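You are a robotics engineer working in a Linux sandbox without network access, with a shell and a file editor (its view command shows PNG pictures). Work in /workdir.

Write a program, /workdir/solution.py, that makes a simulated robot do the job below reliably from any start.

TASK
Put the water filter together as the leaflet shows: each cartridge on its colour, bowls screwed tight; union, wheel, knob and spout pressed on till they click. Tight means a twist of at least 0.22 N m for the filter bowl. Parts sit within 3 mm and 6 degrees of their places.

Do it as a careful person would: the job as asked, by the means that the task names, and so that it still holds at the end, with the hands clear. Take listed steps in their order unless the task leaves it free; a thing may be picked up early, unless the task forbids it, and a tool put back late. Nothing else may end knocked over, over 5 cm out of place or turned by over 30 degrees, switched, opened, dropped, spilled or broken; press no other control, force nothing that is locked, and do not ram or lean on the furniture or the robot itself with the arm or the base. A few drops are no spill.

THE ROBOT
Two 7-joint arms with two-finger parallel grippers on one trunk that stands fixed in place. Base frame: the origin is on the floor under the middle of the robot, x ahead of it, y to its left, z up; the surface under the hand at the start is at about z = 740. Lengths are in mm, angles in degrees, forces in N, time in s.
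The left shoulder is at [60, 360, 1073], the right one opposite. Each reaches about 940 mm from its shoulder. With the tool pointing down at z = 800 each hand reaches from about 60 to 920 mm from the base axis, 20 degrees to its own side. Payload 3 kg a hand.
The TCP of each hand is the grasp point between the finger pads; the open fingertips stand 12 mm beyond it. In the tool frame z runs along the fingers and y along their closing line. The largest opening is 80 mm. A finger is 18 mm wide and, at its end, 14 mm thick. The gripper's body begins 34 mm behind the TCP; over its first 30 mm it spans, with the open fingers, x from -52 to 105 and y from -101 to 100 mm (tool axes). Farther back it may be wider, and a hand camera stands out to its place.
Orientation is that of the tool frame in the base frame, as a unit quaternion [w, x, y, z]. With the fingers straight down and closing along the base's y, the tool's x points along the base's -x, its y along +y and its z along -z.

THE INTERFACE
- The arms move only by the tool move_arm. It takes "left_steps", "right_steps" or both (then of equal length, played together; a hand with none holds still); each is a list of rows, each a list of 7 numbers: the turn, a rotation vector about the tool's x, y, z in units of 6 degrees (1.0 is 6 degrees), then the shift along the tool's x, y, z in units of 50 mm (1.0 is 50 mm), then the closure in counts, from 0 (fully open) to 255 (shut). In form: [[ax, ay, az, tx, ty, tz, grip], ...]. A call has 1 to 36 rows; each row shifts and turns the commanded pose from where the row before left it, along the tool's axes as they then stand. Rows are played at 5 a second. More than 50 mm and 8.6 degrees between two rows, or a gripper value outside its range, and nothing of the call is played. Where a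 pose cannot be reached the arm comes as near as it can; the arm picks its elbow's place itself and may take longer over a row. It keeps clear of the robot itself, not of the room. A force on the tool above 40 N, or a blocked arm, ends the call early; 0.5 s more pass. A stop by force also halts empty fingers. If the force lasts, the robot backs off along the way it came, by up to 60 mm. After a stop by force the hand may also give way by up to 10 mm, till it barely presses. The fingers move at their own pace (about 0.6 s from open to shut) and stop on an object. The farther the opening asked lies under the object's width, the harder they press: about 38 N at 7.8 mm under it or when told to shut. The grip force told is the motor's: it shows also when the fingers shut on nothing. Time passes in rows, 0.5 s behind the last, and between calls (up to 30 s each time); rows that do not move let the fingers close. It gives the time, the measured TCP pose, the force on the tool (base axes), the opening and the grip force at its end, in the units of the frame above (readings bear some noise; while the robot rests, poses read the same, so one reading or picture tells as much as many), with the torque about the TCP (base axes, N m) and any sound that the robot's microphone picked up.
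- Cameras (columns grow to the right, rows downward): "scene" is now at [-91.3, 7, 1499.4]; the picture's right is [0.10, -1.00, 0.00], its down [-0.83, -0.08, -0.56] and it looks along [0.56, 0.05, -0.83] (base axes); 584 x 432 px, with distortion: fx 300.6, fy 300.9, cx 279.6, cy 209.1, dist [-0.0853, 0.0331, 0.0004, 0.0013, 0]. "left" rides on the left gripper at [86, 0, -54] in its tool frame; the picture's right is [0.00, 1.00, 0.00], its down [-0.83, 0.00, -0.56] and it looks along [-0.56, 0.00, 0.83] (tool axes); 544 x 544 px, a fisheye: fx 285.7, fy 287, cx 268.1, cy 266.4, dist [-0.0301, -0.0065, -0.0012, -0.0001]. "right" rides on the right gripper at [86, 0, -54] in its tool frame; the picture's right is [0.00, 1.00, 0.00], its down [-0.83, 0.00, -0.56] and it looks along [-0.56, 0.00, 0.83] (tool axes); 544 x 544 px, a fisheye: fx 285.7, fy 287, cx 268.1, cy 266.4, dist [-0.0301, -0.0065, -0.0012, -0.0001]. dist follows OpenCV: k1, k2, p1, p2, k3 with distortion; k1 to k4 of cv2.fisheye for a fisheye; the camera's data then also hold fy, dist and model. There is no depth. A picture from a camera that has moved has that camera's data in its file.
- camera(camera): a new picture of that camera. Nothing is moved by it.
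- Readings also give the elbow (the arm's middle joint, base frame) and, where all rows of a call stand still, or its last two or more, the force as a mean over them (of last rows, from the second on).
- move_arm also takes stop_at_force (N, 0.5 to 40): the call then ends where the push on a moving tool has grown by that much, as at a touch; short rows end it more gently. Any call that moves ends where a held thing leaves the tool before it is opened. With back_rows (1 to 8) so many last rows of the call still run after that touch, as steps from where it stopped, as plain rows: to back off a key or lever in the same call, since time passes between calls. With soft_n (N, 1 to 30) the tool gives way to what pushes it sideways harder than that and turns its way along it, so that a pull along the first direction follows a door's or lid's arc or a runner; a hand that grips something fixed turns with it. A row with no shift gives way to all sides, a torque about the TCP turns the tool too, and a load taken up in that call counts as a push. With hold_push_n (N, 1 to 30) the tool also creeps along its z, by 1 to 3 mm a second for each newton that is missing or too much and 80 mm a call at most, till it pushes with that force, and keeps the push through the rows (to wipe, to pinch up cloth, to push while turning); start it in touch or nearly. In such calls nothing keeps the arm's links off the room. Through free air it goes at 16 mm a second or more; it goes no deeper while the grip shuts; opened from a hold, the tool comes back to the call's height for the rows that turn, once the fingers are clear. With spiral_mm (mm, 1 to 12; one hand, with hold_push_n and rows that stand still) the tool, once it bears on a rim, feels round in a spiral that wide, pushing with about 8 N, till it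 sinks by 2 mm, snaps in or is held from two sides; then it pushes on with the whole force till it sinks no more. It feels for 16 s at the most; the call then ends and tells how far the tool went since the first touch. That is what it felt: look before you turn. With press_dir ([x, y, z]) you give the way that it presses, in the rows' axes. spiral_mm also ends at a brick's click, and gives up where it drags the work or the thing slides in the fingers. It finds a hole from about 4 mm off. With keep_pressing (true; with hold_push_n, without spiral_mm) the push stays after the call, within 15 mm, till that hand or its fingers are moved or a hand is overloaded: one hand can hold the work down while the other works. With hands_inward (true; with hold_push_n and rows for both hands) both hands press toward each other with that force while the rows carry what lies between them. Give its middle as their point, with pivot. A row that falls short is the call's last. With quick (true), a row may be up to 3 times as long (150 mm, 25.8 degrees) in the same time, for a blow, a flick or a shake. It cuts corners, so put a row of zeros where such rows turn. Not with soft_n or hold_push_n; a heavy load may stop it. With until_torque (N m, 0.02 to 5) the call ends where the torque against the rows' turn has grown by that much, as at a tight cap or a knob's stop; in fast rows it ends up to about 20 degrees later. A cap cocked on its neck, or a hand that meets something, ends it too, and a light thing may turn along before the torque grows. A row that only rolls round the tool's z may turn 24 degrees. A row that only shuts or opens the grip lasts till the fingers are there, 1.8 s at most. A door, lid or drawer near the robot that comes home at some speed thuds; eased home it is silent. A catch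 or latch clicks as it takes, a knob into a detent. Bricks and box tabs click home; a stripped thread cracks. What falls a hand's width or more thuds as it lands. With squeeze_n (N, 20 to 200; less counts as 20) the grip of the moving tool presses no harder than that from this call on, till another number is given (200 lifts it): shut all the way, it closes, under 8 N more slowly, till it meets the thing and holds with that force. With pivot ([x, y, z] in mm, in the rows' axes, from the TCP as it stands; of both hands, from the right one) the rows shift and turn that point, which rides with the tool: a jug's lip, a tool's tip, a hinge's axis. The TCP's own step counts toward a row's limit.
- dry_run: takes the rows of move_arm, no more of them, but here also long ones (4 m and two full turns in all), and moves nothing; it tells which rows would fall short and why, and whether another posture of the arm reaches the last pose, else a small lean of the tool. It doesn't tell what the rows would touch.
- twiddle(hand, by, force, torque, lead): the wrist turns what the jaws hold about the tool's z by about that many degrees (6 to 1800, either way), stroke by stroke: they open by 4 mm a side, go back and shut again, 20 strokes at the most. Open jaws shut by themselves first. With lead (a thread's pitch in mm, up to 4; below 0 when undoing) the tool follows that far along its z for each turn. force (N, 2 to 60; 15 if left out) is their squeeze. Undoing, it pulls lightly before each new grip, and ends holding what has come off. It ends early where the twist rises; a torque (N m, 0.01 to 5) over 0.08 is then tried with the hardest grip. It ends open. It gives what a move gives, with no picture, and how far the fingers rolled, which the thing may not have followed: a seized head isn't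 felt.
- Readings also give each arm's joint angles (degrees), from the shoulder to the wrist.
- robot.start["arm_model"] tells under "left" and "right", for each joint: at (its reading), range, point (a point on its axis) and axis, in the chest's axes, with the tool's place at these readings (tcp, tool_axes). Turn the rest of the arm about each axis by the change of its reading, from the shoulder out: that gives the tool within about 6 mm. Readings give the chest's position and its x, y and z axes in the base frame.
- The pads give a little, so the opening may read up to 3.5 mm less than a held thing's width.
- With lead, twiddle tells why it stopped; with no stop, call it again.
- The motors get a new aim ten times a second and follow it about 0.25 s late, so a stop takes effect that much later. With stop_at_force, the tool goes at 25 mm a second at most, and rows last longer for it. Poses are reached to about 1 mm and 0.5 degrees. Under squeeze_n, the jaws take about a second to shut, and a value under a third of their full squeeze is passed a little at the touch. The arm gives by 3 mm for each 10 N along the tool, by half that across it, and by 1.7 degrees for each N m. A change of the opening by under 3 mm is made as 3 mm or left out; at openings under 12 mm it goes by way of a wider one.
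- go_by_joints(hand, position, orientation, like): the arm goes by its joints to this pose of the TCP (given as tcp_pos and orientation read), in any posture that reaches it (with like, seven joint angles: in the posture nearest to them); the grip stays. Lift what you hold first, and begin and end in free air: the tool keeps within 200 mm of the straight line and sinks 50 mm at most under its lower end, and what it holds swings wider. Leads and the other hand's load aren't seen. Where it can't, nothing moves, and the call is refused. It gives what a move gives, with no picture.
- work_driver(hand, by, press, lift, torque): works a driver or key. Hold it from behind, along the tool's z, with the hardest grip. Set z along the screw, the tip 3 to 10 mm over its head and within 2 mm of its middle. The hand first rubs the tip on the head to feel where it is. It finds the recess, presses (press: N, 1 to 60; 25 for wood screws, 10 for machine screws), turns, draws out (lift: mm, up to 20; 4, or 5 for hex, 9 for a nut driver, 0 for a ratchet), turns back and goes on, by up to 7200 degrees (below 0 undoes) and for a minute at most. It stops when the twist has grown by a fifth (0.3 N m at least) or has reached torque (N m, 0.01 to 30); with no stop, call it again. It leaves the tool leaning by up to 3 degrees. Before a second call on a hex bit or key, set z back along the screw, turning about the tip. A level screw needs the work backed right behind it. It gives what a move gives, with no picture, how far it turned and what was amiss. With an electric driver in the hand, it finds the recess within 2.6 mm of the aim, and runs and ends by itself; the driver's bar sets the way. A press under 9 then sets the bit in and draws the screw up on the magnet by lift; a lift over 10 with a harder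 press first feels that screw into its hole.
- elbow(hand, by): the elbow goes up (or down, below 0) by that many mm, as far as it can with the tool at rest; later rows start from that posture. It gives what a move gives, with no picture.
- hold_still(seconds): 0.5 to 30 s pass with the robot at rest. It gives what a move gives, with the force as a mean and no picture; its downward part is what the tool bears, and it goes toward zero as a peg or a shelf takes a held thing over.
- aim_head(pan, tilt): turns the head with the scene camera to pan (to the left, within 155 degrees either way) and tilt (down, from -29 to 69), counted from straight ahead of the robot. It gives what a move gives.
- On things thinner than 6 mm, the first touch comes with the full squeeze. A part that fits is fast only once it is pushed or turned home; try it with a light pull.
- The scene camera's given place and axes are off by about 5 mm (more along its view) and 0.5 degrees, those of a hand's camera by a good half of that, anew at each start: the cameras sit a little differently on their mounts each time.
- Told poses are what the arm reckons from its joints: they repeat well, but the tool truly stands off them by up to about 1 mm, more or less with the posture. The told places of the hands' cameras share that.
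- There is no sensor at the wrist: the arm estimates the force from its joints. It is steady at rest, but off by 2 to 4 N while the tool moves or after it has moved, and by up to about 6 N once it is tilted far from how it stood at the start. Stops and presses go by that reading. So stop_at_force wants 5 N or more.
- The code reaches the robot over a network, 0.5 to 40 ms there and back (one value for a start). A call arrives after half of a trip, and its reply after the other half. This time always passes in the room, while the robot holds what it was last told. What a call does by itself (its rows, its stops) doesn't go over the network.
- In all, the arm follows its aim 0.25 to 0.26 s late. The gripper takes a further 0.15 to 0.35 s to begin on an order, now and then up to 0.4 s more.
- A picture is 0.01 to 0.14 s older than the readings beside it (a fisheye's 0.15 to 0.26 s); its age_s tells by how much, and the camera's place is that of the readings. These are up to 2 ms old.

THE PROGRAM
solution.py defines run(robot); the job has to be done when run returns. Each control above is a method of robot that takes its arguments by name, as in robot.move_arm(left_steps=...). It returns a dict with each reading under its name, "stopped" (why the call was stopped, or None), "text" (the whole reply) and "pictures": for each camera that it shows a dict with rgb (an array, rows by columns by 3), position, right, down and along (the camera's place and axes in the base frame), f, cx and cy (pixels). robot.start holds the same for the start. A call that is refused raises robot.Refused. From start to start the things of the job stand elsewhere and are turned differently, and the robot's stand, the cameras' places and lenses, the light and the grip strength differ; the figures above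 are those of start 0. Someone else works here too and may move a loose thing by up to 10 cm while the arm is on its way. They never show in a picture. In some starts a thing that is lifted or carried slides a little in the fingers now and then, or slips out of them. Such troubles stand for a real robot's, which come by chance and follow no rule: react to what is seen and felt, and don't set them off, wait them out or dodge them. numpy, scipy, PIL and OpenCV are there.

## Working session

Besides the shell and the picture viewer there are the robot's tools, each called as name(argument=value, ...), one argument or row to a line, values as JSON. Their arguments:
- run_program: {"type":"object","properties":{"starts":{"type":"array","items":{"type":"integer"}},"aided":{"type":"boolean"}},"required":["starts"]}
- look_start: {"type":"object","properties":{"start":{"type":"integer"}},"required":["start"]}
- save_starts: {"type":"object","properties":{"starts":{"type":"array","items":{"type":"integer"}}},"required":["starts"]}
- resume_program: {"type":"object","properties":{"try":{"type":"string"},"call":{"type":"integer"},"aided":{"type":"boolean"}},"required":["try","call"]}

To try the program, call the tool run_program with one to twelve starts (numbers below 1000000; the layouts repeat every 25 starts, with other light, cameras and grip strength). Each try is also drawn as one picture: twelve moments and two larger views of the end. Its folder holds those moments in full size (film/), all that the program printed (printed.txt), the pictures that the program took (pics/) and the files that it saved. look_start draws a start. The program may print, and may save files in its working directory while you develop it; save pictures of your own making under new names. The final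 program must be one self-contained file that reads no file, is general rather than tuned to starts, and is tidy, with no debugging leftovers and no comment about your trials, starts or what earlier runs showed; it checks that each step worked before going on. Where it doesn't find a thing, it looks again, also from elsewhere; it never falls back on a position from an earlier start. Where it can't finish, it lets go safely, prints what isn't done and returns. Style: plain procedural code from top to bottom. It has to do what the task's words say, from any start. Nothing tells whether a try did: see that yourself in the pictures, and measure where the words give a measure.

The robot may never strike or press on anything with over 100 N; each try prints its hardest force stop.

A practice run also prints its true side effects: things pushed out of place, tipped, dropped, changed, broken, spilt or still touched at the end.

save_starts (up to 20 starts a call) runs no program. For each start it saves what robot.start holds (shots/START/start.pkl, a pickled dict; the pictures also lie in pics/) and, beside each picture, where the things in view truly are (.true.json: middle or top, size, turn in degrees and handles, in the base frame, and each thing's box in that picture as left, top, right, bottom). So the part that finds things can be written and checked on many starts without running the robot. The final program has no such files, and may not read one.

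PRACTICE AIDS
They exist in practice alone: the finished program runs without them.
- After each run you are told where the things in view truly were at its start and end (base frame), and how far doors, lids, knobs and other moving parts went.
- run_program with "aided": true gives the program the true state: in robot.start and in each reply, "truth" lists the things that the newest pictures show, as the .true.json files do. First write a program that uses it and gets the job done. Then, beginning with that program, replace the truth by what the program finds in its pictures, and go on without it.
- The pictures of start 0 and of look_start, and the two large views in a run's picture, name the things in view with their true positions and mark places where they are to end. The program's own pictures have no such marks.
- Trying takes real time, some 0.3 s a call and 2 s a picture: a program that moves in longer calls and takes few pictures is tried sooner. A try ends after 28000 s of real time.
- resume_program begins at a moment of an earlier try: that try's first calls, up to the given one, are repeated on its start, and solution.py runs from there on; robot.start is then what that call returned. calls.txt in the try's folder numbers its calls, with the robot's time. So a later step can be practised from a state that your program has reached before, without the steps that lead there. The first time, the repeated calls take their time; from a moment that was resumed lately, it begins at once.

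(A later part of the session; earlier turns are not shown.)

```bash
cd /workdir; cat src/45_find.py src/60_look.py
```

```text
# ---------------------------------------------------------------------------
# Finding things: by their paint first, then by their edges.
# ---------------------------------------------------------------------------

# From log colours: green to red, warm to cool, dark to bright. A tint is counted from the table's wood and has a spread.
TINT_AXES = np.float32([(1, -1.55, 0.55), (0, -1, 1), (1 / 3, 1 / 3, 1 / 3)])
TINTS = {
    "white": (0.0, 0.19, 0.2, 0.04, 0.06, 0.4),
    "red": (0.82, 0.03, -0.7, 0.25, 0.13, 0.7),
    "green": (-0.85, -0.23, -0.5, 0.25, 0.14, 0.7),
    "blue": (-0.18, 0.70, -0.7, 0.17, 0.18, 0.7),
    "orange": (0.07, -0.63, -0.7, 0.11, 0.18, 0.7),
    "cream": (-0.10, -0.09, -0.2, 0.04, 0.10, 0.55),
    "black": (-0.12, 0.10, -1.4, 0.15, 0.13, 0.3),
    "grey": (-0.015, 0.25, -0.35, 0.035, 0.05, 0.35),
    "metal": (-0.02, 0.17, -0.3, 0.07, 0.07, 0.55),
    "mat": (-0.235, 0.09, -0.25, 0.04, 0.06, 0.45),
    "wood": (0.0, -0.02, -0.1, 0.02, 0.08, 0.4),
}
WOOD_BY_WHITE = (-0.015, -0.23, 0.06)
TURNED = {"base": 3, "leaflet": 2, "union": 8, "spout": 4}
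REST_TILTS = {"leaflet": (-60,), "disc": (0, 37, 90, 180), "bowl": (90, 0), "strainer": (0, 90), "union": (0, 20, 45, 90, 180),
              "spout": (0, 90), "wheel": (0, 20, 90), "knob": (0, 20, 90), "seal": (0, 15), **{paint: (0, 90) for paint in CARTRIDGES}}
REST_HEIGHTS = {"base": (TABLE,), "leaflet": (TABLE,), "seal": (TRAY_TOP + 8, TRAY_TOP, TABLE)}
ON_BASE = (TABLE + PLATE, TABLE + PLATE + 9, TABLE + PLATE + 18)
SHINY = ("spout", "strainer")
CONVINCING, DOUBTFUL = 0.4, 0.25
PITCH = 2.0
FLOOR_PLAN = grid(np.arange(0, 1200, PITCH), np.arange(-900, 1000, PITCH), [TABLE])[:, :, 0]


def cells_of(points):
    index = np.round((points[..., :2] - FLOOR_PLAN[0, 0, :2]) / PITCH).astype(int)
    return index[..., 0].clip(0, FLOOR_PLAN.shape[0] - 1), index[..., 1].clip(0, FLOOR_PLAN.shape[1] - 1)


def distance_to(area):
    return cv2.distanceTransform(np.uint8(~area), cv2.DIST_L2, cv2.DIST_MASK_PRECISE) * PITCH


def add_paints(view):
    """Adds, for each paint, how sure each pixel is to be of it and not of the table or a tray."""
    logs = np.log(cv2.GaussianBlur(view["rgb"].astype(np.float32), (0, 0), 0.8) + 4)
    tint = logs @ TINT_AXES.T
    palm = project(view, apply(view["gripper"][1], grid([20], np.arange(-30, 31, 5), [-42, -46, -50]).reshape(-1, 3)))
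    table = project(view, FLOOR_PLAN[::3, ::3].reshape(-1, 3))
    sample, wood = lookup(tint, table[lookup(view["clear"], table) > 0.99]), lookup(tint, palm).mean(0) + WOOD_BY_WHITE
    for spread in (0.03, 0.02, 0.02, 0.02):
        weight = np.exp(-0.5 * (((sample - wood) / [spread, 0.06, 0.4]) ** 2).sum(1))
        wood = (weight @ sample + 20 * wood) / (weight.sum() + 20)
    tint -= np.float32(wood)
    thin_dark = cv2.morphologyEx(tint[..., 2], cv2.MORPH_BLACKHAT, np.ones((9, 9), np.uint8))
    tint[..., 2] = np.maximum(tint[..., 2] - np.maximum(thin_dark - 0.15, 0), -1.4)
    like = {name: np.exp(-0.5 * (((tint - np.float32(t[:3])) / np.float32(t[3:])) ** 2).sum(2)) for name, t in TINTS.items()}
    ground = {"wood": 2 * like["wood"], "mat": 2 * like["mat"]}
    sure = {name: value / (value + sum(v for key, v in ground.items() if key != name) + 0.05) for name, value in like.items()}
    smooth = cv2.GaussianBlur(logs[..., 1], (0, 0), 1.5)
    steps = 4.5 * sum(slope ** 2 for slope in np.gradient(smooth))
    sparkle = cv2.GaussianBlur((cv2.GaussianBlur(logs[..., 1] ** 2, (0, 0), 1.5) - smooth ** 2 - steps).clip(0), (0, 0), 1)
    sure["metal"] = np.maximum(sure["metal"], sparkle / (sparkle + 0.005))
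    view["paints"] = {PAINT[name]: np.uint8(255 * value) for name, value in sure.items()}


def bodies(things):
    return [(SHAPES[thing["kind"]], thing["pose"]) for thing in things]


def among(thing, things):
    return any(thing is other for other in things)


def forget(cell, thing):
    cell["things"] = [other for other in cell["things"] if other is not thing]


def middle_of(thing):
    return apply(thing["pose"], SHAPES[thing["kind"]]["middle"])


def skin_of(thing):
    return apply(thing["pose"], SHAPES[thing["kind"]]["skin"][:, :3])


def hull_in(view, points):
    return cv2.convexHull(project(view, points).round().astype(np.int32))


def uncovered(view, things, table):
    """The part of a picture that lies over the table and shows neither the gripper nor one of these things."""
    mask = cv2.fillConvexPoly(np.zeros_like(view["clear"]), hull_in(view, table + 12 * unit(table.mean(0) - table)), 1) * view["clear"]
    for thing in things:
        hull = hull_in(view, skin_of(thing))
        cv2.polylines(cv2.fillConvexPoly(mask, hull, 0), [hull], True, 0, 3)
    return mask


def paint_volume(views, masks, paints, points):
    """For each paint, how much of it the pictures show in line with each point of a grid."""
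    rows = points.reshape(-1, *points.shape[-2:])
    size, sparse = rows.shape[1::-1], cv2.resize(rows, (rows.shape[1] // 4, len(rows)))
    totals, weights = dict.fromkeys(paints, 0), 255 * 0.3 / 400 ** 2
    for view, mask in zip(views, masks):
        pixels = cv2.resize(np.float32(project(view, sparse)), size)
        nearness = cv2.resize(np.float32(np.linalg.norm(sparse - view["pose"][:3, 3], axis=2) ** -2), size)
        weight = nearness * cv2.remap(mask, pixels, None, cv2.INTER_NEAREST)
        weights += weight
        for paint in paints:
            totals[paint] += weight * cv2.remap(view["paints"][paint], pixels, None, cv2.INTER_LINEAR)
    return {paint: ((total / weights / 255) ** 2).reshape(points.shape[:-1]) for paint, total in totals.items()}


def floors_of(kind):
    return REST_HEIGHTS.get(kind, (TABLE, TRAY_TOP))


def rest_poses(kind, floors, step):
    """The ways in which a thing may rest on floors of these heights, each with its middle over the origin."""
    shape, poses = SHAPES[kind], []
    for tilt in REST_TILTS.get(kind, (0,)):
        level = tilt % 180 == 0
        count = 1 if level and kind not in TURNED else int(np.clip(3 * shape["radius"] / step, 12, 72))
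        yaws = range(-45, 46, 3) if kind == "leaflet" else np.arange(count) * 360 / count
        spins = [0] if level else {"union": range(0, 360, 45), "spout": (0, 180)}.get(kind, [0])
        for yaw, spin in itertools.product(yaws, spins):
            rotation = turn(Z * yaw) @ turn(Y * tilt) @ turn(Z * spin)
            lowest = (shape["skin"][:, :3] @ rotation[2]).min()
            poses += [pose_of([*-(rotation @ shape["middle"])[:2], floor - lowest], rotation) for floor in floors]
    return poses


def template(shape, gap):
    """Points on a shape that should show their paint, and points a gap beside it that should not."""
    skin, inside = RANDOM.permutation(shape["skin"][shape["skin"][:, 6] != PAINT["glass"]]), []
    paints, counts = np.unique(skin[:, 6], return_counts=True)
    for paint, share in zip(paints, counts ** 0.5 / (counts ** 0.5).sum()):
        own = skin[skin[:, 6] == paint][:int(80 * share) + 1]
        inside += [[*(point[:3] - point[3:6]), paint, share / len(own)] for point in own]
    beside = skin[skin[:, 6] == paints[counts.argmax()]]
    beside[:, :3] += gap * beside[:, 3:6]
    return np.array(inside), beside[cKDTree(skin[:, :3]).query(beside[:, :3])[0] > 0.85 * gap]


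def paint_scores(kind, floors, views, masks, centre, reach, step):
    """A grid of places, how well the paint agrees with a thing at each, and its rest poses at their best places, best first."""
    shape, poses = SHAPES[kind], rest_poses(kind, floors, step)
    gap, bias = 6 + shape["radius"] / 12, 1.0 if kind in SHINY else 0.7
    inside, beside = template(shape, gap)
    rim = int((1.1 * shape["radius"] + 6) / step) + 3
    top = max(apply(pose, beside[:, :3])[:, 2].max() for pose in poses)
    xs, ys = (middle + step * np.arange(-(half // step) - rim, half // step + rim + 1) for middle, half in zip(centre, reach))
    volume = paint_volume(views, masks, set(inside[:, 3]), np.moveaxis(grid(xs, ys, np.arange(TABLE, top + step, step)), 2, 0))
    places = grid(xs[rim:-rim], ys[rim:-rim])
    best, ranked = np.zeros(places.shape[:2], np.float32), []
    for pose in poses:
        score, footprint = np.zeros_like(best), cKDTree(apply(pose, shape["skin"][:, :3])[:, :2])
        level = beside[footprint.query(apply(pose, beside[:, :3])[:, :2], distance_upper_bound=gap)[0] > 0.45 * gap][:50]
        marks = np.vstack([inside, np.column_stack([level[:, :3], level[:, 6], np.full(len(level), -bias / len(level))])])
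        cells = np.round((apply(pose, marks[:, :3]) - TABLE * Z) / step + [rim, rim, 0]).astype(int).clip(0)
        for (i, j, k), (paint, weight) in zip(cells, marks[:, 3:]):
            score += np.float32(weight) * volume[paint][k, i:i + score.shape[0], j:j + score.shape[1]]
        best = np.maximum(best, score)
        ranked.append((score.max(), shifted(pose, [*places.reshape(-1, 2)[score.argmax()], 0])))
    return places, best, [pose for _, pose in sorted(ranked, key=lambda entry: -entry[0])]


def shown_share(view, points, others):
    """The share of some points that a picture shows, and that other things don't hide."""
    eye, shown = view["pose"][:3, 3], lookup(view["clear"], project(view, points)) > 0.5
    if shown.any():
        shown &= cast_all(others, eye, unit(points - eye))[0] > np.linalg.norm(points - eye, axis=1) - 1
    return shown.mean()


def skin_sample(thing):
    skin = skin_of(thing)
    return skin[::len(skin) // 40 + 1]


def best_views(views, thing, count, others=()):
    """Near views that show a thing well, from different sides."""
    points, toward = skin_sample(thing), np.array([view["pose"][:3, 3] for view in views]) - middle_of(thing)
    worth = np.array([shown_share(view, points, ()) for view in views]) ** 2 / np.linalg.norm(toward, axis=1)
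    for rank, k in enumerate(np.argsort(-worth)):
        worth[k] *= 0.1 + shown_share(views[k], points, others) if rank < 2 * count else 0.1
    chosen = []
    while len(chosen) < count and worth.max() > 0:
        chosen.append(worth.argmax())
        worth *= np.minimum(1, 0.5 + angle_between(toward, toward[chosen[-1]]) / 60)
        worth[chosen] = 0
    return [views[k] for k in chosen]


def paint_match(shape, pose, views, others):
    """The share of a shape's visible skin that shows its paint."""
    skin = RANDOM.permutation(shape["skin"][shape["skin"][:, 6] != PAINT["glass"]])[:300]
    points, normals, found = apply(pose, skin[:, :3]), skin[:, 3:6] @ pose[:3, :3].T, []
    for view in views:
        eye = view["pose"][:3, 3]
        rays, pixels = unit(points - eye), project(view, points)
        shown = ((rays * normals).sum(1) < -0.35) & (lookup(view["within"], pixels) > 0.99)
        shown &= cast_all([(shape, pose), view["gripper"], *others], eye, rays)[0] > np.linalg.norm(points - eye, axis=1) - 2
        found += [lookup(view["paints"][paint], pixels[shown & (skin[:, 6] == paint)]) for paint in set(skin[shown, 6])]
    return np.concatenate(found).mean() if found else 0.0


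def tilt_of(pose):
    return angle_between(pose[:3, 2], Z)


def askew(pose):
    return abs((tilt_of(pose) + 45) % 90 - 45)


def reversed_pose(thing):
    """The pose of a thing turned end for end."""
    return thing["pose"] @ pose_of(2 * Z * SHAPES[thing["kind"]]["middle"], DOWN)


def point_along(thing, direction):
    if thing["kind"] in REVERSIBLE and thing["pose"][:3, 2] @ direction < 0:
        thing["pose"] = reversed_pose(thing)


def bore_evidence(thing, views):
    """Above 0 where the pictures show a dark bore in a cap's foot or none in its top, below 0 where it is the other way round."""
    rings, evidence = np.array([turn(Z * angle) @ [radius, 0, 0] for radius in (1.5, 8) for angle in range(0, 360, 30)]), 0
    for view, (pose, sign) in itertools.product(views, ((thing["pose"], 1), (reversed_pose(thing), -1))):
        if angle_between(pose[:3, 3] - view["pose"][:3, 3], pose[:3, 2]) < 72:
            middle, face = np.log(lookup(view["image"], project(view, apply(pose, rings))).sum(1) + 12).reshape(2, -1)
            note("  bore", sign, round(float(face.min() - middle.mean()), 2))  #DEBUG
            evidence += sign * (np.clip(face.min() - middle.mean(), 0, 0.4) - 0.1)
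    return evidence


def doubts(kind, pose, scale=1.0):
    """The ways in which a resting thing may be off a guessed pose."""
    radius, spin = SHAPES[kind]["radius"], TURNED.get(kind, 0)
    if kind in ("base", "leaflet"):
        return scale * freedoms((radius / 40, radius / 40, 0.5), (0, 0, spin))
    tilt = min(7, 150 / radius) / (3 if abs(pose[2, 2]) > 0.99 else 1)
    return scale * np.vstack([freedoms((2, 2, 1)), freedoms(tilt=(tilt, tilt, spin), axes=pose[:3, :3]).reshape(-1, 6)])


def settle(thing, views, things, scale=1.0):
    """The thing drawn onto the edges in the pictures, with a rating from 0 to 1 of how well they show it."""
    kind, shape = thing["kind"], SHAPES[thing["kind"]]
    others = [(SHAPES[other["kind"]], thing["pose"] @ other["seat"] if kind == "base" and "seat" in other else other["pose"])
              for other in things if other is not thing]
    views = best_views(views, thing, 4, others)
    if not views:
        return {**thing, "rating": 0.0}
    pose, matched = fit_pose(shape, thing["pose"], views, doubts(kind, thing["pose"], scale), others)
    if kind == "strainer" and askew(pose) < 8:
        square = turn_onto(pose[:3, 2], Z * np.sign(pose[2, 2]) if abs(pose[2, 2]) > 0.5 else pose[:3, 2] * [1, 1, 0])
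        pose = nudged(pose, np.r_[0, 0, 0, turn_vector(square)], apply(pose, shape["middle"]))
        pose, matched = refine_pose(shape, pose, views, freedoms((1, 1, 1), (0, 0, 2)), others)
    painted = paint_match(shape, pose, views, others)
    return {**thing, "pose": pose, "rating": matched * painted ** 0.5, "matched": matched, "painted": painted}


def most_credible(guesses, floors):
    """The best rated guess at a thing, with less for a pose that is an odd one to rest in."""
    merits = []
    for thing in guesses:
        hovering = np.abs(skin_of(thing)[:, 2].min() - floors).min()
        odd = 0.06 * np.clip(hovering - 1.5, 0, 6) + 0.01 * np.clip(askew(thing["pose"]) - 2, 0, 8) + 0.15 * (tilt_of(thing["pose"]) > 150)
        merits.append(thing["rating"] * (1 - odd))
    return guesses[np.argmax(merits)]


def identify(kind, floors, views, masks, things, place, step):
    """The best rated pose of a thing that lies at about this place."""
    radius, guesses, tilts = SHAPES[kind]["radius"], [], []
    for pose in paint_scores(kind, floors, views, masks, place, (4 * step, 4 * step), step)[2]:
        ends = apply(pose, np.diag([radius * (kind in TURNED), 0, radius]))
        if all(np.abs(ends - other).max() > 6 for _, other in guesses) and tilts.count(round(tilt_of(pose))) < 2 + (kind in TURNED):
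            guesses.append((pose, ends))
            tilts.append(round(tilt_of(pose)))
    best = most_credible([settle({"kind": kind, "pose": pose}, views, things) for pose, _ in guesses], floors)
    for scale in (2.5, 2.5, 1) if best["rating"] > 0.15 else ():
        best = most_credible([best, settle(best, views, things, scale)], floors)
    return best


def search(kind, floors, views, things, table, likely, count=1, hints=()):
    """The most credible things of a kind apart from those known, given a plan of likely places and some to try first."""
    radius, area = SHAPES[kind]["radius"], FLOOR_PLAN[likely > 0][:, :2]
    covering = [thing for thing in things if kind != "base" and (thing["kind"] != "base" or floors != ON_BASE)]
    masks, step = [uncovered(view, covering, table) for view in views], max(5, radius // 22)
    places, scores, _ = paint_scores(kind, floors, views, masks, (area.max(0) + area.min(0)) / 2, np.ptp(area, axis=0) / 2, step)
    solid = [thing for thing in covering if thing["kind"] not in ("holder", "pedestal")]
    likely = likely * np.where(height_map(solid) > 0, 0.5, 1)
    best = scores * likely[cells_of(places)] ** 2
    peaks = np.argwhere((best == ndimage.maximum_filter(best, 5)) & (best > max(0.3 * best.max(), 0.01)))
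    found = []
    for rank, place in enumerate([*hints, *places[tuple(peaks.T)][np.argsort(-best[tuple(peaks.T)])[:20]]]):
        thing = identify(kind, floors, views, masks, things, place, step / 2)
        shown = [shown_share(view, skin_sample(thing), bodies(solid)) for view in best_views(views, thing, 4, bodies(solid))]
        thing["credit"] = thing["rating"] * likely[cells_of(middle_of(thing))] * min(1, 0.2 + sum(shown) / 4)
        thing["credit"] *= all(np.linalg.norm(middle_of(thing) - middle_of(other)) > 12 for other in things if other["kind"] == kind)
        rivals = [other for other in found if np.linalg.norm(middle_of(thing) - middle_of(other)) < 0.7 * radius]
        if all(thing["credit"] > other["credit"] for other in rivals):
            found = [other for other in found if not among(other, rivals)] + [thing]
        if rank > count + len(hints) and sum(other["credit"] > CONVINCING for other in found) >= count:
            break
    found.sort(key=lambda thing: -thing["credit"])
    note(kind, [check(DEBUG["cell"], t) + f" c{t['credit']:.2f}" for t in found[:count + 1]])  #DEBUG
    return [thing for thing in found[:count] if thing["credit"] > 0.8 * DOUBTFUL]


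def ground_paints(views, things, table):
    """How much wood and how much tray the pictures show all over the floor plan."""
    masks = [uncovered(view, things, table) for view in views]
    return [paint_volume(views, masks, [PAINT[paint]], FLOOR_PLAN + (height - TABLE) * Z)[PAINT[paint]]
            for paint, height in (("wood", TABLE), ("mat", TRAY_TOP))]


def find_trays(mat):
    """The poses of the trays, from a plan of their paint."""
    painted = ndimage.binary_opening(mat > 0.3, iterations=2)
    patches = ndimage.label(distance_to(painted) < 40)[0] * painted
    sizes, trays = np.bincount(patches.ravel()), []
    for patch in np.flatnonzero(sizes * PITCH ** 2 > 0.4 * TRAY[0] * TRAY[1])[1:]:
        middle, (length, breadth), angle = cv2.minAreaRect(FLOOR_PLAN[patches == patch][:, :2].astype(np.float32))
        trays.append(pose_of([*middle, TRAY_TOP], turn(Z * (angle + 90 * (length < breadth)))))
    return trays


def find_fixtures(views, things, trays):
    """The pedestals and holders, which one of the trays bears."""
    fits = []
    for tray, yaw in itertools.product(trays, (0, 180)):
        guess = tray @ pose_of(rotation=turn(Z * yaw))
        fits.append(fit_pose(SHAPES["fixtures"], guess, best_views(views, {"kind": "fixtures", "pose": guess}, 5),
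                             freedoms((2, 2, 0), (0, 0, 0.6)), bodies(things)))
    rack = max(fits, key=lambda fit: fit[1])[0] if fits else None
    return [{"kind": kind, "pose": rack @ pose_of([x, y, 0])} for kind, x, y in FIXTURES if fits]


def find_table(views):
    """Points along the table's edge."""
    points = grid(np.arange(50, 1300, 8), np.arange(-1200, 1200, 8), [TABLE])[:, :, 0]
    volume = paint_volume(views, [view["clear"] for view in views], [PAINT["wood"], PAINT["mat"]], points)
    top = sum(volume.values())
    patches, _ = ndimage.label(ndimage.binary_opening(ndimage.uniform_filter(top, 3) > 0.15, iterations=4))
    inner = (patches > 0) & (np.bincount(patches.ravel())[patches] > 1000) & ndimage.binary_opening(top > 0.3, iterations=2)
    corners = cv2.convexHull(points[inner][:, :2].astype(np.float32))[:, 0]
    edge = np.linspace(corners, np.roll(corners, 1, 0), 30).reshape(-1, 2)
    return np.column_stack([edge, np.full(len(edge), TABLE)])


# ---------------------------------------------------------------------------
# Looking round the table.
# ---------------------------------------------------------------------------

CAMERA = np.array([86, 0, -54])
UNCALIBRATED = np.eye(4)


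def take_view(cell, hand):
    picture = command(cell, "camera", camera=hand)["pictures"][hand]
    view = make_view(picture, tool_of(cell, hand), cell["reading"][hand + "_width"])
    view["hand"], view["pose"] = hand, view["told"] @ cell["mounts"][hand]
    add_paints(view)
    return view


def view_from(cell, hand, pose):
    """A picture from this tool pose, or from as far above it as the room demands."""
    travel(cell, hand, at_least(pose, safe_height(cell, hand, [pose])), rest=4)
    return take_view(cell, hand)


def place_base(cell, pose):
    """Takes note of where the base stands, with all that is fitted to it."""
    for thing in cell["things"]:
        if "seat" in thing:
            thing["pose"] = pose @ thing["seat"]


def calibrate_hand(cell, hand):
    base = cell["base"]["pose"]
    bearing = heading(base[:3, 3] - cell["arms"][hand]["shoulder"])
    views = [view_from(cell, hand, tool_pose([*base[:2, 3], TABLE + 168], bearing + SIDE[hand] * roll, tilt))
             for roll, tilt in ((60, 0), (-10, 0), (-45, 25), (-45, -25), (-80, 0), (-150, 0))]
    cell["mounts"][hand], pose = calibrate(views, base)
    place_base(cell, pose_of(pose[:3, 3], turn(Z * heading(pose[:3, 0]))))


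def area_of(corners):
    hull = cv2.convexHull(np.column_stack(cells_of(corners)[::-1]).astype(np.int32))
    return cv2.fillConvexPoly(np.zeros(FLOOR_PLAN.shape[:2], np.uint8), hull, 1) > 0


def find_parts(cell, views, table, earlier):
    """Finds the trays and the loose parts, which are likeliest near them or near their last places, and maps the rest."""
    wood, mat = ground_paints(views, cell["things"], table)
    trays, on_table, on_tray = find_trays(mat), area_of(table), np.zeros(wood.shape, bool)
    for tray in trays:
        on_tray |= area_of(apply(tray, grid([-1, 1], [-1, 1], [0]).reshape(-1, 3) * [*TRAY, 0] / 2))
    likely = np.clip(1.6 - distance_to(on_tray | (height_map([cell["base"], *earlier]) > 0)) / 200, 0.5, 1) * (distance_to(~on_table) > 12)
    off_base = distance_to(height_map([cell["base"]]) > 0)
    woodless = on_table & ~on_tray & (ndimage.uniform_filter(wood, 3) < 0.2)
    foreign = distance_to(distance_to(~woodless | (distance_to(height_map(cell["things"]) > 0) < 30)) > 45) < 65
    likely *= np.where(foreign, 0.6, 1) * (off_base < 700)
    wanted = [step["kind"] for step in STEPS[len(cell["fitted"]):]]
    stands = [{"kind": "spout", "pose": tray @ pose_of(rotation=turn(Z * yaw)) @ SPOUT_STAND} for tray in trays for yaw in (0, 180)]
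    for kind in ("bowl", "orange", "union", "cream", "black", "seal", "wheel", "knob", "disc", "spout", "strainer"):
        if kind == "spout":
            cell["things"] += find_fixtures(views, cell["things"], trays)
        if kind in wanted:
            hints = [middle_of(thing)[:2] for thing in earlier + stands if thing["kind"] == kind]
            refuted = height_map(thing for thing in cell["refuted"] if thing["kind"] == kind) > 0
            doubt = np.where(ndimage.binary_dilation(refuted, iterations=10), 0.65, 1)
            count = wanted.count(kind)
            found = search(kind, floors_of(kind), views, cell["things"], table, likely * doubt, count, hints)
            if cell["surveys"] > 1 and kind == wanted[0] and sum(thing["credit"] > CONVINCING for thing in found) < count:
                found += search(kind, ON_BASE, views, cell["things"], table, 0.75 * doubt * (off_base < 10))
            cell["things"] += sorted(found, key=lambda thing: -thing["credit"])[:count]
    off_tray = distance_to(on_tray)
    for thing in cell["things"]:
        foot, top = off_tray[cells_of(middle_of(thing) + np.outer([-40, 40], thing["pose"][:3, 2]))]
        point_along(thing, Z + thing["pose"][:3, 2] * (top - foot) * (tilt_of(thing["pose"]) > 60) * (tilt_of(thing["pose"]) < 120))
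    strange = ndimage.binary_opening(woodless & (distance_to(on_tray | (height_map(cell["things"]) > 0)) >= 25), iterations=5)
    cell.update(ground=np.float32(np.where(on_tray, TRAY_TOP, TABLE)), clutter=np.float32(strange * (TABLE + 65)),
                table=on_table, bare=on_table & ~on_tray & ~strange)


def survey(cell):
    """Looks over the whole table and finds the base, the leaflet and the parts that aren't fitted yet."""
    earlier = [thing for thing in cell["things"] if thing["kind"] in GRIPS and "seat" not in thing]
    cell.update(things=[], clutter=np.float32(0), ground=np.float32(TABLE + 270))
    aside = RANDOM.uniform(-25, 25, 2) * min(cell["surveys"], 1)
    cell["surveys"] += 1
    views = [view_from(cell, hand, tool_pose([x + aside[0], SIDE[hand] * y + aside[1], TABLE + 320], 0, tilt))
             for hand in ("right", "left") for x, y, tilt in ((430, 440, 25), (690, 440, 12), (690, 110, 12), (440, 110, 25))]
    table = find_table(views)
    middle = area_of(table) & (np.abs(FLOOR_PLAN[..., 1]) < 400)
    known = [settle(cell["base"], views, cell["fitted"])] if "pose" in cell["base"] else []
    for base in [base for base in known if base["rating"] > DOUBTFUL] or search("base", floors_of("base"), views, cell["fitted"], table, middle):
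        cell["base"].update(base)
        cell["things"] = [cell["base"], *cell["fitted"]]
        place_base(cell, base["pose"])
        beyond = middle & (FLOOR_PLAN[..., 0] > base["pose"][0, 3])
        cell["things"] += search("leaflet", floors_of("leaflet"), views, cell["things"], table, beyond)
    if not any(thing["kind"] == "leaflet" for thing in cell["things"]):
        return False
    cell["ground"], y = np.float32(TABLE + 130), cell["base"]["pose"][1, 3]
    for hand in ("left", "right"):
        if cell["mounts"][hand] is UNCALIBRATED:
            calibrate_hand(cell, hand)
        stops = np.linspace(max(330, table[:, 0].min() + 40), table[:, 0].min() + 350, 3) + aside[0]
        views += [view_from(cell, hand, tool_pose([ahead, y + SIDE[hand] * out, TABLE + 190], 0, np.interp(ahead, [400, 750], [25, 5])))
                  for out, order in ((210, -1), (360, 1), (510, -1)) for ahead in stops[::order]]
    for view in views:
        view["pose"] = view["told"] @ cell["mounts"][view["hand"]]
    find_parts(cell, views, find_table(views), earlier)
    note("surveyed call", DEBUG.get("calls"), cell["reading"]["time_s"], round(time.time() - DEBUG["t0"])); keep(cell, f"S{cell['surveys']}")  #DEBUG
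    return True


def hidden_share(tool, points, others):
    """The share of some points that other things would hide from the camera of a hand at this pose."""
    eye = apply(tool, CAMERA)
    return np.mean(cast_all(others, eye, unit(points - eye))[0] < np.linalg.norm(points - eye, axis=1) - 3)


def viewing_costs(cell, hand, poses):
    relief = relief_of(cell)
    room = clearances(relief, poses, np.vstack(hand_skin(80, 80)), HEADROOM)
    return np.where(room < MARGINS[-2], np.inf, arm_costs(cell, hand, poses, relief))


def close_poses(cell, hand, thing):
    """Two tool poses from which the hand's camera sees a thing well, from different sides."""
    shape, middle = SHAPES[thing["kind"]], middle_of(thing)
    ways = np.array(list(itertools.product(range(0, 360, 30), (0, 20, -15), (0, 40, 90, 140))))
    poses = np.array([tool_pose(middle, yaw, tilt) @ pose_of([0, 0, -45 - 0.7 * shape["radius"] - back]) for yaw, tilt, back in ways])
    costs = viewing_costs(cell, hand, poses) + ways[:, 2] / 30 + np.abs(ways[:, 1]) / 30
    points, others = skin_sample(thing), bodies(other for other in cell["things"] if other is not thing)
    for k in np.flatnonzero(np.isfinite(costs)):
        costs[k] += 8 * hidden_share(poses[k], points, others)
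    sights = poses[:, :3] @ [*CAMERA, 1] - middle
    parallax, turning = np.array([angle_between(sights, sight) for sight in sights]), wrap(np.subtract.outer(ways[:, 0], ways[:, 0]))
    pairs = np.add.outer(costs, costs) + (np.maximum(55 - parallax, 0) / 15) ** 2 + np.abs(turning) / 150
    return poses[list(np.unravel_index(pairs.argmin(), pairs.shape))]


def inspect(cell, hand, thing):
    """Takes a close look at a thing and corrects its pose; gives the pictures, or none where it isn't there."""
    cell["opening"][hand] = 80
    views = [view_from(cell, hand, pose) for pose in close_poses(cell, hand, thing)]
    others = [other for other in cell["things"] if other is not thing]
    masks, lowest = [view["clear"] for view in views], skin_of(thing)[:, 2].min()
    grounds = cell["ground"][cells_of(middle_of(thing) + 45 * BALL)]
    floors = [floor for floor in floors_of(thing["kind"]) if min(floor, TRAY_TOP) in grounds] if lowest < TRAY_TOP + 14 else [lowest]
    afresh = identify(thing["kind"], floors, views, masks, others, middle_of(thing), 2.5)
    found = most_credible([settle(thing, views, others), afresh], floors)
    note("inspect", hand, thing["kind"], check(cell, found))  #DEBUG
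    snap(views, [found], "inspect")  #DEBUG
    if found["rating"] < DOUBTFUL:
        return []
    point_along(found, thing["pose"][:3, 2])
    if thing["kind"] in ("wheel", "knob") and bore_evidence(found, views) < 0:
        found = settle({**found, "pose": reversed_pose(found)}, views, others, 0.3)
    thing.update(found)
    return views
```

```bash
cd /workdir; cat src/70_plan.py
```

```text
# ---------------------------------------------------------------------------
# Planning: which hand takes a part how, and by which stops it gets to its seat.
# ---------------------------------------------------------------------------

SPINS = np.arange(0, 360, 15)
GAP, TIGHT_GAP = 14.0, 7.0
STOP_COST = 5.0
MEETING, APART = np.array([510, 0, 1090]), 90.0
TIGHTNESS = ((6, 2.5, 1, 0.3), (20, 10, 5, 3, 2, 1.2, 0.7, 0.3))
LAID = {"disc": 37, **dict.fromkeys(("bowl", "strainer", "wheel", "knob", "spout", *CARTRIDGES), 90)}

# Ways to hold a part: the TCP's place in it (x counts toward the hand), the width there, leans from its axis, a cost,
# and for a grip on its end faces the fingers' roll.
GRIPS = {
    "seal": [((0, 27.2, 14.8), 3.9, [0], 0)],
    **{paint: [((0, 0, 76), 37, range(0, 76, 15), 0), ((5, 0, 55), 37, [90], 0), ((5, 0, 75), 37, [90], 1)] for paint in CARTRIDGES},
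    "disc": [((0, 0, 21), 41.8, range(0, 61, 10), 0), ((0, 0, 26), 41.8, (0, 10, 20), 2), ((3, 0, 24), 41.8, (30, 40), 2),
             ((3, 0, 16), 41.8, (90, 135), 0), ((0, 0, 7), 41.8, (160, 180), 0)],
    "bowl": [((0, 0, 116.5), 34.4, [0], 0), ((0, 0, 92), 57, (30, 40, 50), 0), ((4, 0, 94), 57, (60, 70, 80, 90), 0),
             ((0, 0, 115), 34.4, (40, 50, 60), 4), ((5, 0, 111), 34.4, (75, 90), 5), ((5, 0, 57), 57, (60, 90, 120), 10),
             ((5, 0, 30), 57, (90, 120), 14)],
    "strainer": [((0, 0, 36), 13.4, (0, 10, 20), 0), ((9.5, 0, 31), 13.4, (35, 45, 55), 0), ((7, 0, 22), 13.4, [90], 0)],
    "union": [((0, 0, 30), 33.8, range(0, 61, 10), 0), ((0, 0, 34), 33.8, (0, 10, 20), 3), ((4, 0, 32), 33.8, (30, 45), 3),
              ((5, 0, 6), 33.8, [90], 0), ((3, 0, 2), 33.8, (115, 135, 160), 0), ((0, 0, 1), 33.8, [180], 0)],
    "wheel": [((0, 0, 19), 31.8, (0, 10, 20), 0), ((1.5, 0, 17), 31.8, (35, 45, 55), 0),
              ((5, 0, 6), 31.8, (90, 115), 0), ((1.5, 0, 0), 31.8, [135], 0), ((0, 0, -2), 31.8, (160, 180), 0), ((5, 0, 8.5), 17, [90], 4, 90)],
    "knob": [((0, 0, 25), 25.2, (0, 10, 20), 0), ((4.5, 0, 22), 25.2, (35, 45, 55), 0),
             ((5, 0, 8), 25.2, (90, 115), 0), ((4.5, 0, 1.5), 25.2, [135], 0), ((0, 0, -1), 25.2, (160, 180), 0), ((5, 0, 12), 23.5, [90], 4, 90)],
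    "spout": [((0, 0, 106), 9.8, (0, 10, 20), 0), ((9.5, 0, 62), 9.8, (35, 45, 55), 0), ((9, 0, 62), 9.8, (70, 90), 2)],
}

# Ways to press a part home with the fingertips, in the same form.
PRESSES = {
    "seal": [((0, 0, 17), 52, [0], 0)],
    **{kind: [((0, 0, top + 12), 0, (0, 10, 20), 0)] for kind, top in (("strainer", 32.8), ("union", 31.5), ("wheel", 17), ("knob", 23.5))},
}


def grips_of(entries):
    """Tool poses in a part's frame, by way of holding and by spin round its axis; each way's width, lean and cost."""
    ways = np.array([(*point, width, sign * lean, cost, sum(roll)) for point, width, leans, cost, *roll in entries
                     for lean in leans for sign in ((1, -1) if lean else (1,))], float)
    tools = [tool_pose(way[:3] * [np.sign(way[4]), 1, 1], 0, way[4]) @ pose_of(rotation=turn(Z * way[6])) for way in ways]
    return np.array([[pose_of(rotation=turn(Z * spin)) @ tool for spin in SPINS] for tool in tools]), *ways[:, 3:6].T


def within(points, boxes, margin=0):
    return any(((points > low - margin) & (points < high + margin)).all(1).any() for low, high, _ in boxes)


@functools.cache
def self_fouls(kind):
    """Which grips would meet the part elsewhere than with the pads."""
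    grips, widths, _, _ = grips_of(GRIPS[kind])
    fouls = np.zeros(grips.shape[:2], bool)
    for way, spin in np.ndindex(fouls.shape):
        points = apply(inverse(grips[way, spin]), SHAPES[kind]["skin"][:, :3])
        fouls[way, spin] = within(points, swept_boxes(widths[way] + 1.5, widths[way] + GAP))
    return fouls


@functools.cache
def hands_clash(kind, first, second, spin):
    """Whether two hands with these ways of holding a part, spun apart by so many steps, would meet as they come and go."""
    grips, widths, _, _ = grips_of(GRIPS[kind])
    one, other = (grips[first, 0], widths[first]), (grips[second, spin], widths[second])
    return angle_between(one[0][:3, 2], other[0][:3, 2]) < 85 or any(
        within(apply(inverse(still) @ moving, np.vstack(hand_skin(width, width + GAP)) - back * Z), swept_boxes(held, held + GAP), 2)
        for (moving, width), (still, held) in ((one, other), (other, one)) for back in (0, 30, 60))


def tool_costs(cell, tools, costs, widths, relief, gap):
    """For each hand, these costs of a table of tool poses plus those of leaning, tight room, strain and earlier misses."""
    lean, slope = angle_between(tools[..., :3, 2], -Z), np.abs(angle_between(tools[..., :3, 1], Z) - 90)
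    costs = costs + np.where((lean < 62) & (slope < 26), (lean / 30) ** 2 + (slope / 10) ** 2, np.inf)
    for row, poses, width in zip(costs, tools, widths):
        for points, sunk, penalties in zip(hand_skin(width, width + gap), (0, 1) if gap == TIGHT_GAP else (1, 5), TIGHTNESS):
            tried = np.isfinite(row)
            room = clearances(relief, poses[tried], points, sunk)
            row[tried] += np.array([np.inf, *penalties, 0, 0, 0, 0, 0])[(room / PITCH + 1).astype(int)]
    totals = {hand: costs.copy() for hand in SIDE}
    for (hand, total), height in itertools.product(totals.items(), (0, 45)):
        tried = np.isfinite(total) & (np.linalg.norm(tools[..., :2, 3] - cell["arms"][hand]["shoulder"][:2], axis=-1) < 1000)
        total += np.where(tried, np.maximum(-SIDE[hand] * tools[..., 1, 3] - 100, 0) / 200, np.inf)
        if tried.any():
            total[tried] += arm_costs(cell, hand, [shifted(tool, Z * height) for tool in tools[tried]], relief) / 2
    for hand, missed in cell["missed"]:
        near = np.linalg.norm(tools[..., :3, 3] - missed[:3, 3], axis=-1) < 20
        totals[hand] += near * (2 + 10 * (np.abs(tools - missed)[..., :3, :3].max((2, 3)) < 0.45))
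    return totals


def station(cell, kind, pose, relief, gap=GAP, seat=False):
    """A pose of a part, with the cost of each grip on it there for each hand."""
    if kind not in KEYED and 1 < tilt_of(pose) < 179:
        across = unit(np.cross(Z, pose[:3, 2]))
        pose = pose_of(pose[:3, 3], np.column_stack([np.cross(across, pose[:3, 2]), across, pose[:3, 2]]))
    grips, widths, leans, extras = grips_of(GRIPS[kind])
    costs = extras[:, None] / 2 + (np.where(self_fouls(kind), np.inf, 0) if kind in KEYED else 0 * SPINS)
    if seat:
        costs += np.where((leans != 0) & (kind == "bowl"), np.inf, (leans / 20) ** 2)[:, None]
    tools = shifted(pose, Z * seat * ENTRIES[kind][1]) @ grips
    return {"pose": pose, "gap": gap, **tool_costs(cell, tools, costs + 12 * (gap == TIGHT_GAP), widths, relief, gap)}


def move_of(start, hand, grip, width, end, twist):
    return {"hand": hand, "thing": start.get("thing"), "grip": grip, "width": width, "gap": start["gap"],
            "from": start["pose"], "to": end["pose"] @ pose_of(rotation=turn(Z * twist)), "seats": not end["onward"]}


def best_move(kind, starts, ends):
    """The cheapest way to take a part from one of some stations to one of others with a single grip."""
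    grips, widths, _, _ = grips_of(GRIPS[kind])
    best = {"cost": np.inf}
    for start, end, hand in itertools.product(starts, ends, SIDE):
        costs = start[hand] + (end[hand] if kind in KEYED else end[hand].min(1, keepdims=True)) + end["onward"]
        way, spin = np.unravel_index(costs.argmin(), costs.shape)
        if costs[way, spin] < best["cost"]:
            twist = 0 if kind in KEYED else SPINS[end[hand][way].argmin()] - SPINS[spin]
            best = {**move_of(start, hand, grips[way, spin], widths[way], end, twist), "cost": costs[way, spin]}
    return best


def meeting_of(cell, hand, given, taken):
    """The strain on both arms, and the pose in the air, at which a part passes best from this hand's grip to the other's."""
    facing = turn_onto(given[:3, 2] - taken[:3, 2], -SIDE[hand] * Y)
    poses = np.array([pose_of(MEETING, turn(Y * roll) @ facing) for roll in range(0, 360, 20)])
    strain = sum(postures(cell["arms"][own], poses @ grip)[1] + np.where((poses @ grip)[:, 2, 2] > 0.1, np.inf, 0)
                 for own, grip in ((hand, given), (OTHER[hand], taken)))
    return strain.min(), poses[strain.argmin()]


def best_handover(cell, kind, starts, ends):
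    """The cheapest way to take a part from one of some stations with one hand, and to one of others with the other."""
    grips, widths, _, _ = grips_of(GRIPS[kind])
    best = {"cost": np.inf}
    for end, start, hand in itertools.product(ends, starts, SIDE):
        taking, tried = end[OTHER[hand]], set()
        costs = np.add.outer(start[hand], taking if kind in KEYED else taking.min(1, keepdims=True) + 0 * SPINS) + end["onward"] + 3 * STOP_COST
        for way, spin, next_way, next_spin in zip(*np.unravel_index(costs.argsort(None), costs.shape)):
            cost, pairing = costs[way, spin, next_way, next_spin], (way, next_way, (next_spin - spin) % len(SPINS))
            if cost >= best["cost"] or len(tried) == 10:
                break
            if pairing in tried or hands_clash(kind, *pairing):
                continue
            tried.add(pairing)
            strain, meeting = meeting_of(cell, hand, grips[way, spin], grips[next_way, next_spin])
            if cost + strain < best["cost"]:
                twist = 0 if kind in KEYED else SPINS[taking[next_way].argmin()] - SPINS[next_spin]
                best = {**move_of(start, hand, grips[way, spin], widths[way], end, twist), "cost": cost + strain,
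                        "meeting": meeting, "taken": (grips[next_way, next_spin], widths[next_way])}
    return best


def stops_for(cell, kind, tilt, ends):
    """Stations on the bare table where a part may be put down with this tilt, roomy and near its way between two ends."""
    shape, relief, stops = SHAPES[kind], relief_of(cell), []
    room = distance_to(~cell["bare"] | (relief[0] > TABLE))
    places, room = FLOOR_PLAN[::8, ::8].reshape(-1, 3), room[::8, ::8].ravel()
    way = sum(np.linalg.norm(places - end, axis=1) for end in ends)
    costs = np.where(room > shape["radius"] * (1 if tilt else 0.5) + 20, way / 5 - np.minimum(room, 110), np.inf)
    for _ in range(6):
        spot = costs.argmin()
        for yaw in range(0, 360, 45 if tilt or kind in KEYED else 360) if np.isfinite(costs[spot]) else ():
            rotation = turn(Z * yaw) @ turn(Y * tilt)
            offset = [*(rotation @ shape["middle"])[:2], (shape["skin"][:, :3] @ rotation[2]).min()]
            stop = station(cell, kind, pose_of(places[spot] - offset, rotation), relief)
            stops.append({**stop, "onward": STOP_COST + way[spot] / 300 + max(0, 80 - room[spot]) / 30})
        costs[np.linalg.norm(places - places[spot], axis=1) < 110] = np.inf
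    return stops


def levelled(seal):
    """A seal's pose as the pads will level it, and a cost for each pinch: one that leans is taken at its highest point."""
    leaning = tilt_of(seal) > 5
    summit = seal[:3, 3] + 27 * leaning * unit(Z - seal[2, 2] * seal[:3, 2])
    level = nudged(seal, np.r_[0, 0, 0, turn_vector(turn_onto(seal[:3, 2], Z))], summit)
    pinches = (level @ grips_of(GRIPS["seal"])[0])[..., :2, 3]
    return level, leaning * (np.linalg.norm(pinches - summit[:2], axis=-1) / 6) ** 2


def props_another(cell, thing):
    """Whether a thing may be what keeps a round part, which lies askew against it, from rolling away."""
    skin = cKDTree(skin_of(thing))
    return any(other is not thing and other["kind"] == thing["kind"] and askew(other["pose"]) > 3
               and skin.query(skin_of(other))[0].min() < 6 for other in cell["things"])


def starts_of(cell, thing):
    """The stations that a thing is at. Its own way up and a hand that has seen it closely are preferred."""
    under = [other for other in cell["things"] if other["kind"] == "pedestal" and thing["kind"] == "seal"
             and np.linalg.norm(middle_of(other) - middle_of(thing)) < 9]
    pose, extra = levelled(thing["pose"]) if thing["kind"] == "seal" else (thing["pose"], 0)
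    relief, poses = relief_of(cell, [thing, *under]), [pose] + [reversed_pose(thing)] * (thing["kind"] in REVERSIBLE)
    sunk, extra = max(0, TABLE - skin_of(thing)[:, 2].min()), extra + 30 * props_another(cell, thing)
    starts = [{**station(cell, thing["kind"], shifted(pose, Z * sunk), relief, gap), "thing": thing}
              for pose in poses for gap in (GAP, TIGHT_GAP)]
    for start, hand in itertools.product(starts, SIDE):
        start[hand] += extra + 2 * thing.get("looks", 1) ** 2 * (thing.get("seen by") != hand) + 25 * (start["pose"][:3, 2] @ thing["pose"][:3, 2] < 0)
    return starts


def plan_move(cell, things, seat):
    """The first move on the cheapest way of one of these parts to its seat, by stops on the table or the other hand where that helps."""
    kind, starts = things[0]["kind"], [start for thing in things for start in starts_of(cell, thing)]
    goals = [{**station(cell, kind, seat, relief_of(cell, things if len(things) == 1 else ()), gap, seat=True), "onward": 0} for gap in (TIGHT_GAP + 1, TIGHT_GAP)]
    for level, tilt in enumerate([0] * (kind != "spout") + ([LAID[kind]] if kind in LAID else [])):
        if best_move(kind, starts, goals)["cost"] < (3 * level + 2) * STOP_COST:
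            break
        stops = stops_for(cell, kind, tilt, (seat[:3, 3], np.mean([middle_of(thing) for thing in things], 0)))
        risk = 2 * STOP_COST * (kind in ("disc", "strainer", "seal") and not tilt)
        goals += [{**stop, "onward": stop["onward"] + risk + best_move(kind, [stop], goals)["cost"]} for stop in stops]
    move = best_move(kind, starts, goals)
    if move["cost"] > 6 * STOP_COST and kind not in ("seal", "bowl"):
        move = min(move, best_handover(cell, kind, starts, goals), key=lambda option: option["cost"])
    return move


def plan_nudge(cell, thing):
    """The cheapest push that brings a part out into the open, with the shut fingers or with one of the open ones."""
    skin, middle, whole, without = skin_of(thing), middle_of(thing), relief_of(cell), relief_of(cell, [thing])
    floor = np.maximum(cell["ground"], skin[:, 2].min())
    room, inland = np.minimum(distance_to(without[0] > floor + 23), 110), distance_to(~cell["table"])
    grips, widths, _, extras = grips_of([((0, 0, 0), 0, (0, 20, 40, 55), 0), *(((0, y, 0), 80, (0, 25, 50), 3) for y in (-47, 47))])
    best = {"cost": np.inf}
    for length, aside, angle in itertools.product((40, 16), (0, -5, 5), range(0, 360, 15)):
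        way, left, _ = turn(Z * angle).T
        clashes = [np.mean(without[0][cells_of(skin + share * length * way)] > skin[:, 2] + 2) for share in (0, 1 / 3, 2 / 3, 1)]
        cost = 150 * (max(clashes) - clashes[0]) - (room[cells_of(middle + length * way)] - room[cells_of(middle)]) / 3
        cost += 30 * (inland[cells_of(middle + length * way)] < min(60, inland[cells_of(middle)])) + abs(aside) + 200 / length - 5
        lane = skin[np.abs((skin - middle) @ left - aside) < 8] - middle
        start = middle + ((lane @ way).min(initial=0) - 18) * way + aside * left
        stroke = (length + 6) * way
        start[2] = 12 + min(0.4 * np.ptp(skin[:, 2]), 10) + floor[cells_of(np.linspace(start, start + stroke, 9))].max()
        if cost < min(best["cost"], 15):
            tools = pose_of(start) @ grips
            first = tool_costs(cell, tools, cost + extras[:, None] + 0 * SPINS, widths, whole, 0)
            last = tool_costs(cell, pose_of(stroke) @ tools, np.where(np.isfinite(np.minimum(*first.values())), 0, np.inf), widths, without, 0)
            for hand in SIDE:
                costs = first[hand] + last[hand]
                if costs.min() < best["cost"]:
                    best = {"cost": costs.min(), "hand": hand, "stroke": stroke,
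                            "tool": tools.reshape(-1, 4, 4)[costs.argmin()], "width": widths[costs.min(1).argmin()]}
    return best
```

```bash
cd /workdir; nproc; free -m; cat /sys/fs/cgroup/memory.max /sys/fs/cgroup/memory.peak /sys/fs/cgroup/cpu.max 2>/dev/null; cat /sys/fs/cgroup/memory.events 2>/dev/null; for s in 128 131 133 134 144; do tail -1 runs/050_start$s/log.txt; grep -c . runs/050_start$s/calls.txt; ls runs/050_start$s/pics | grep -c png; done; ls dev; cat dev/t_survey.py | head -40; df -h /workdir | tail -1
```

```text
2
               total        used        free      shared  buff/cache   available
Mem:            3987         370        3631          13         217        3616
Swap:              0           0           0
END [] 1746.8 2337
872
192
END [] 1789.0 2414
914
211
END [] 1899.8 2537
902
200
END [] 1625.5 2226
804
179
END [] 1900.3 2589
971
223
__pycache__
base0.py
base3.pkl
base_fit.pkl
base_fit2.pkl
data.py
ed.py
exp0.py
exp1.py
exp_slip.py
fitgeo.py
geo.py
he25.pkl
lg.sh
lib.py
log.txt
mos.py
p2.sh
planim.py
prof.py
rd.py
seals.sh
sheet.py
short.sh
st.sh
state.pkl
state2.pkl
state3.pkl
state4.pkl
state5.pkl
state6.pkl
state7.pkl
state8.pkl
state9.pkl
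t_asm.py
t_ba.py
t_ba2.py
t_ba3.py
t_ba4.py
t_base.py
t_base2.py
t_base3.py
t_cal.py
t_close.py
t_col.py
t_drop.py
t_find.py
t_he.py
t_order.py
t_paint.py
t_parts.py
t_plan.py
t_resurvey.py
t_seal.py
t_sealtilt.py
t_show.py
t_spout.py
t_spout2.py
t_spout3.py
t_spout4.py
t_survey.py
t_tint.py
t_tmp.py
t_watch.py
t_x.py
# offline first survey from a run's pictures
from rd import *
import lib, resource
d=sys.argv[1].split('/')[-1]
def note(*a): print(*[str(x).replace("'","") for x in a],flush=True)
lib.note=note
def mem(): return f"[{time.time()-t0:.0f}s {resource.getrusage(0).ru_maxrss//1000}MB]"
t0=time.time(); V=first_survey(d); H=V[:8]; print('==',d,mem())
st=pickle.load(open(f'/workdir/shots/{int(d.split("start")[1])%25}/start.pkl','rb'))
cell={'reading':{'truth':truth_of(d)},'arms':arm_models(st),'fitted':[],'refuted':[],'missed':[],'surveys':1,'base':{'seat':np.eye(4)}}; DEBUG['cell']=cell
table=find_table(H); middle=area_of(table)&(np.abs(FLOOR_PLAN[...,1])<400)
base=search('base',floors_of('base'),H,cell['fitted'],table,middle)[0]; cell['base'].update(base); cell['things']=[cell['base']]; place_base(cell,base['pose'])
cell['things']+=search('leaflet',floors_of('leaflet'),H,cell['things'],table,middle&(FLOOR_PLAN[...,0]>base['pose'][0,3]))
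print(mem()); find_parts(cell,V,find_table(V),[]); print(mem())
os.chdir('/workdir/runs/'+d); keep(cell,'Offline')
/dev/vda        252G  7.0G   75G   9% /
```

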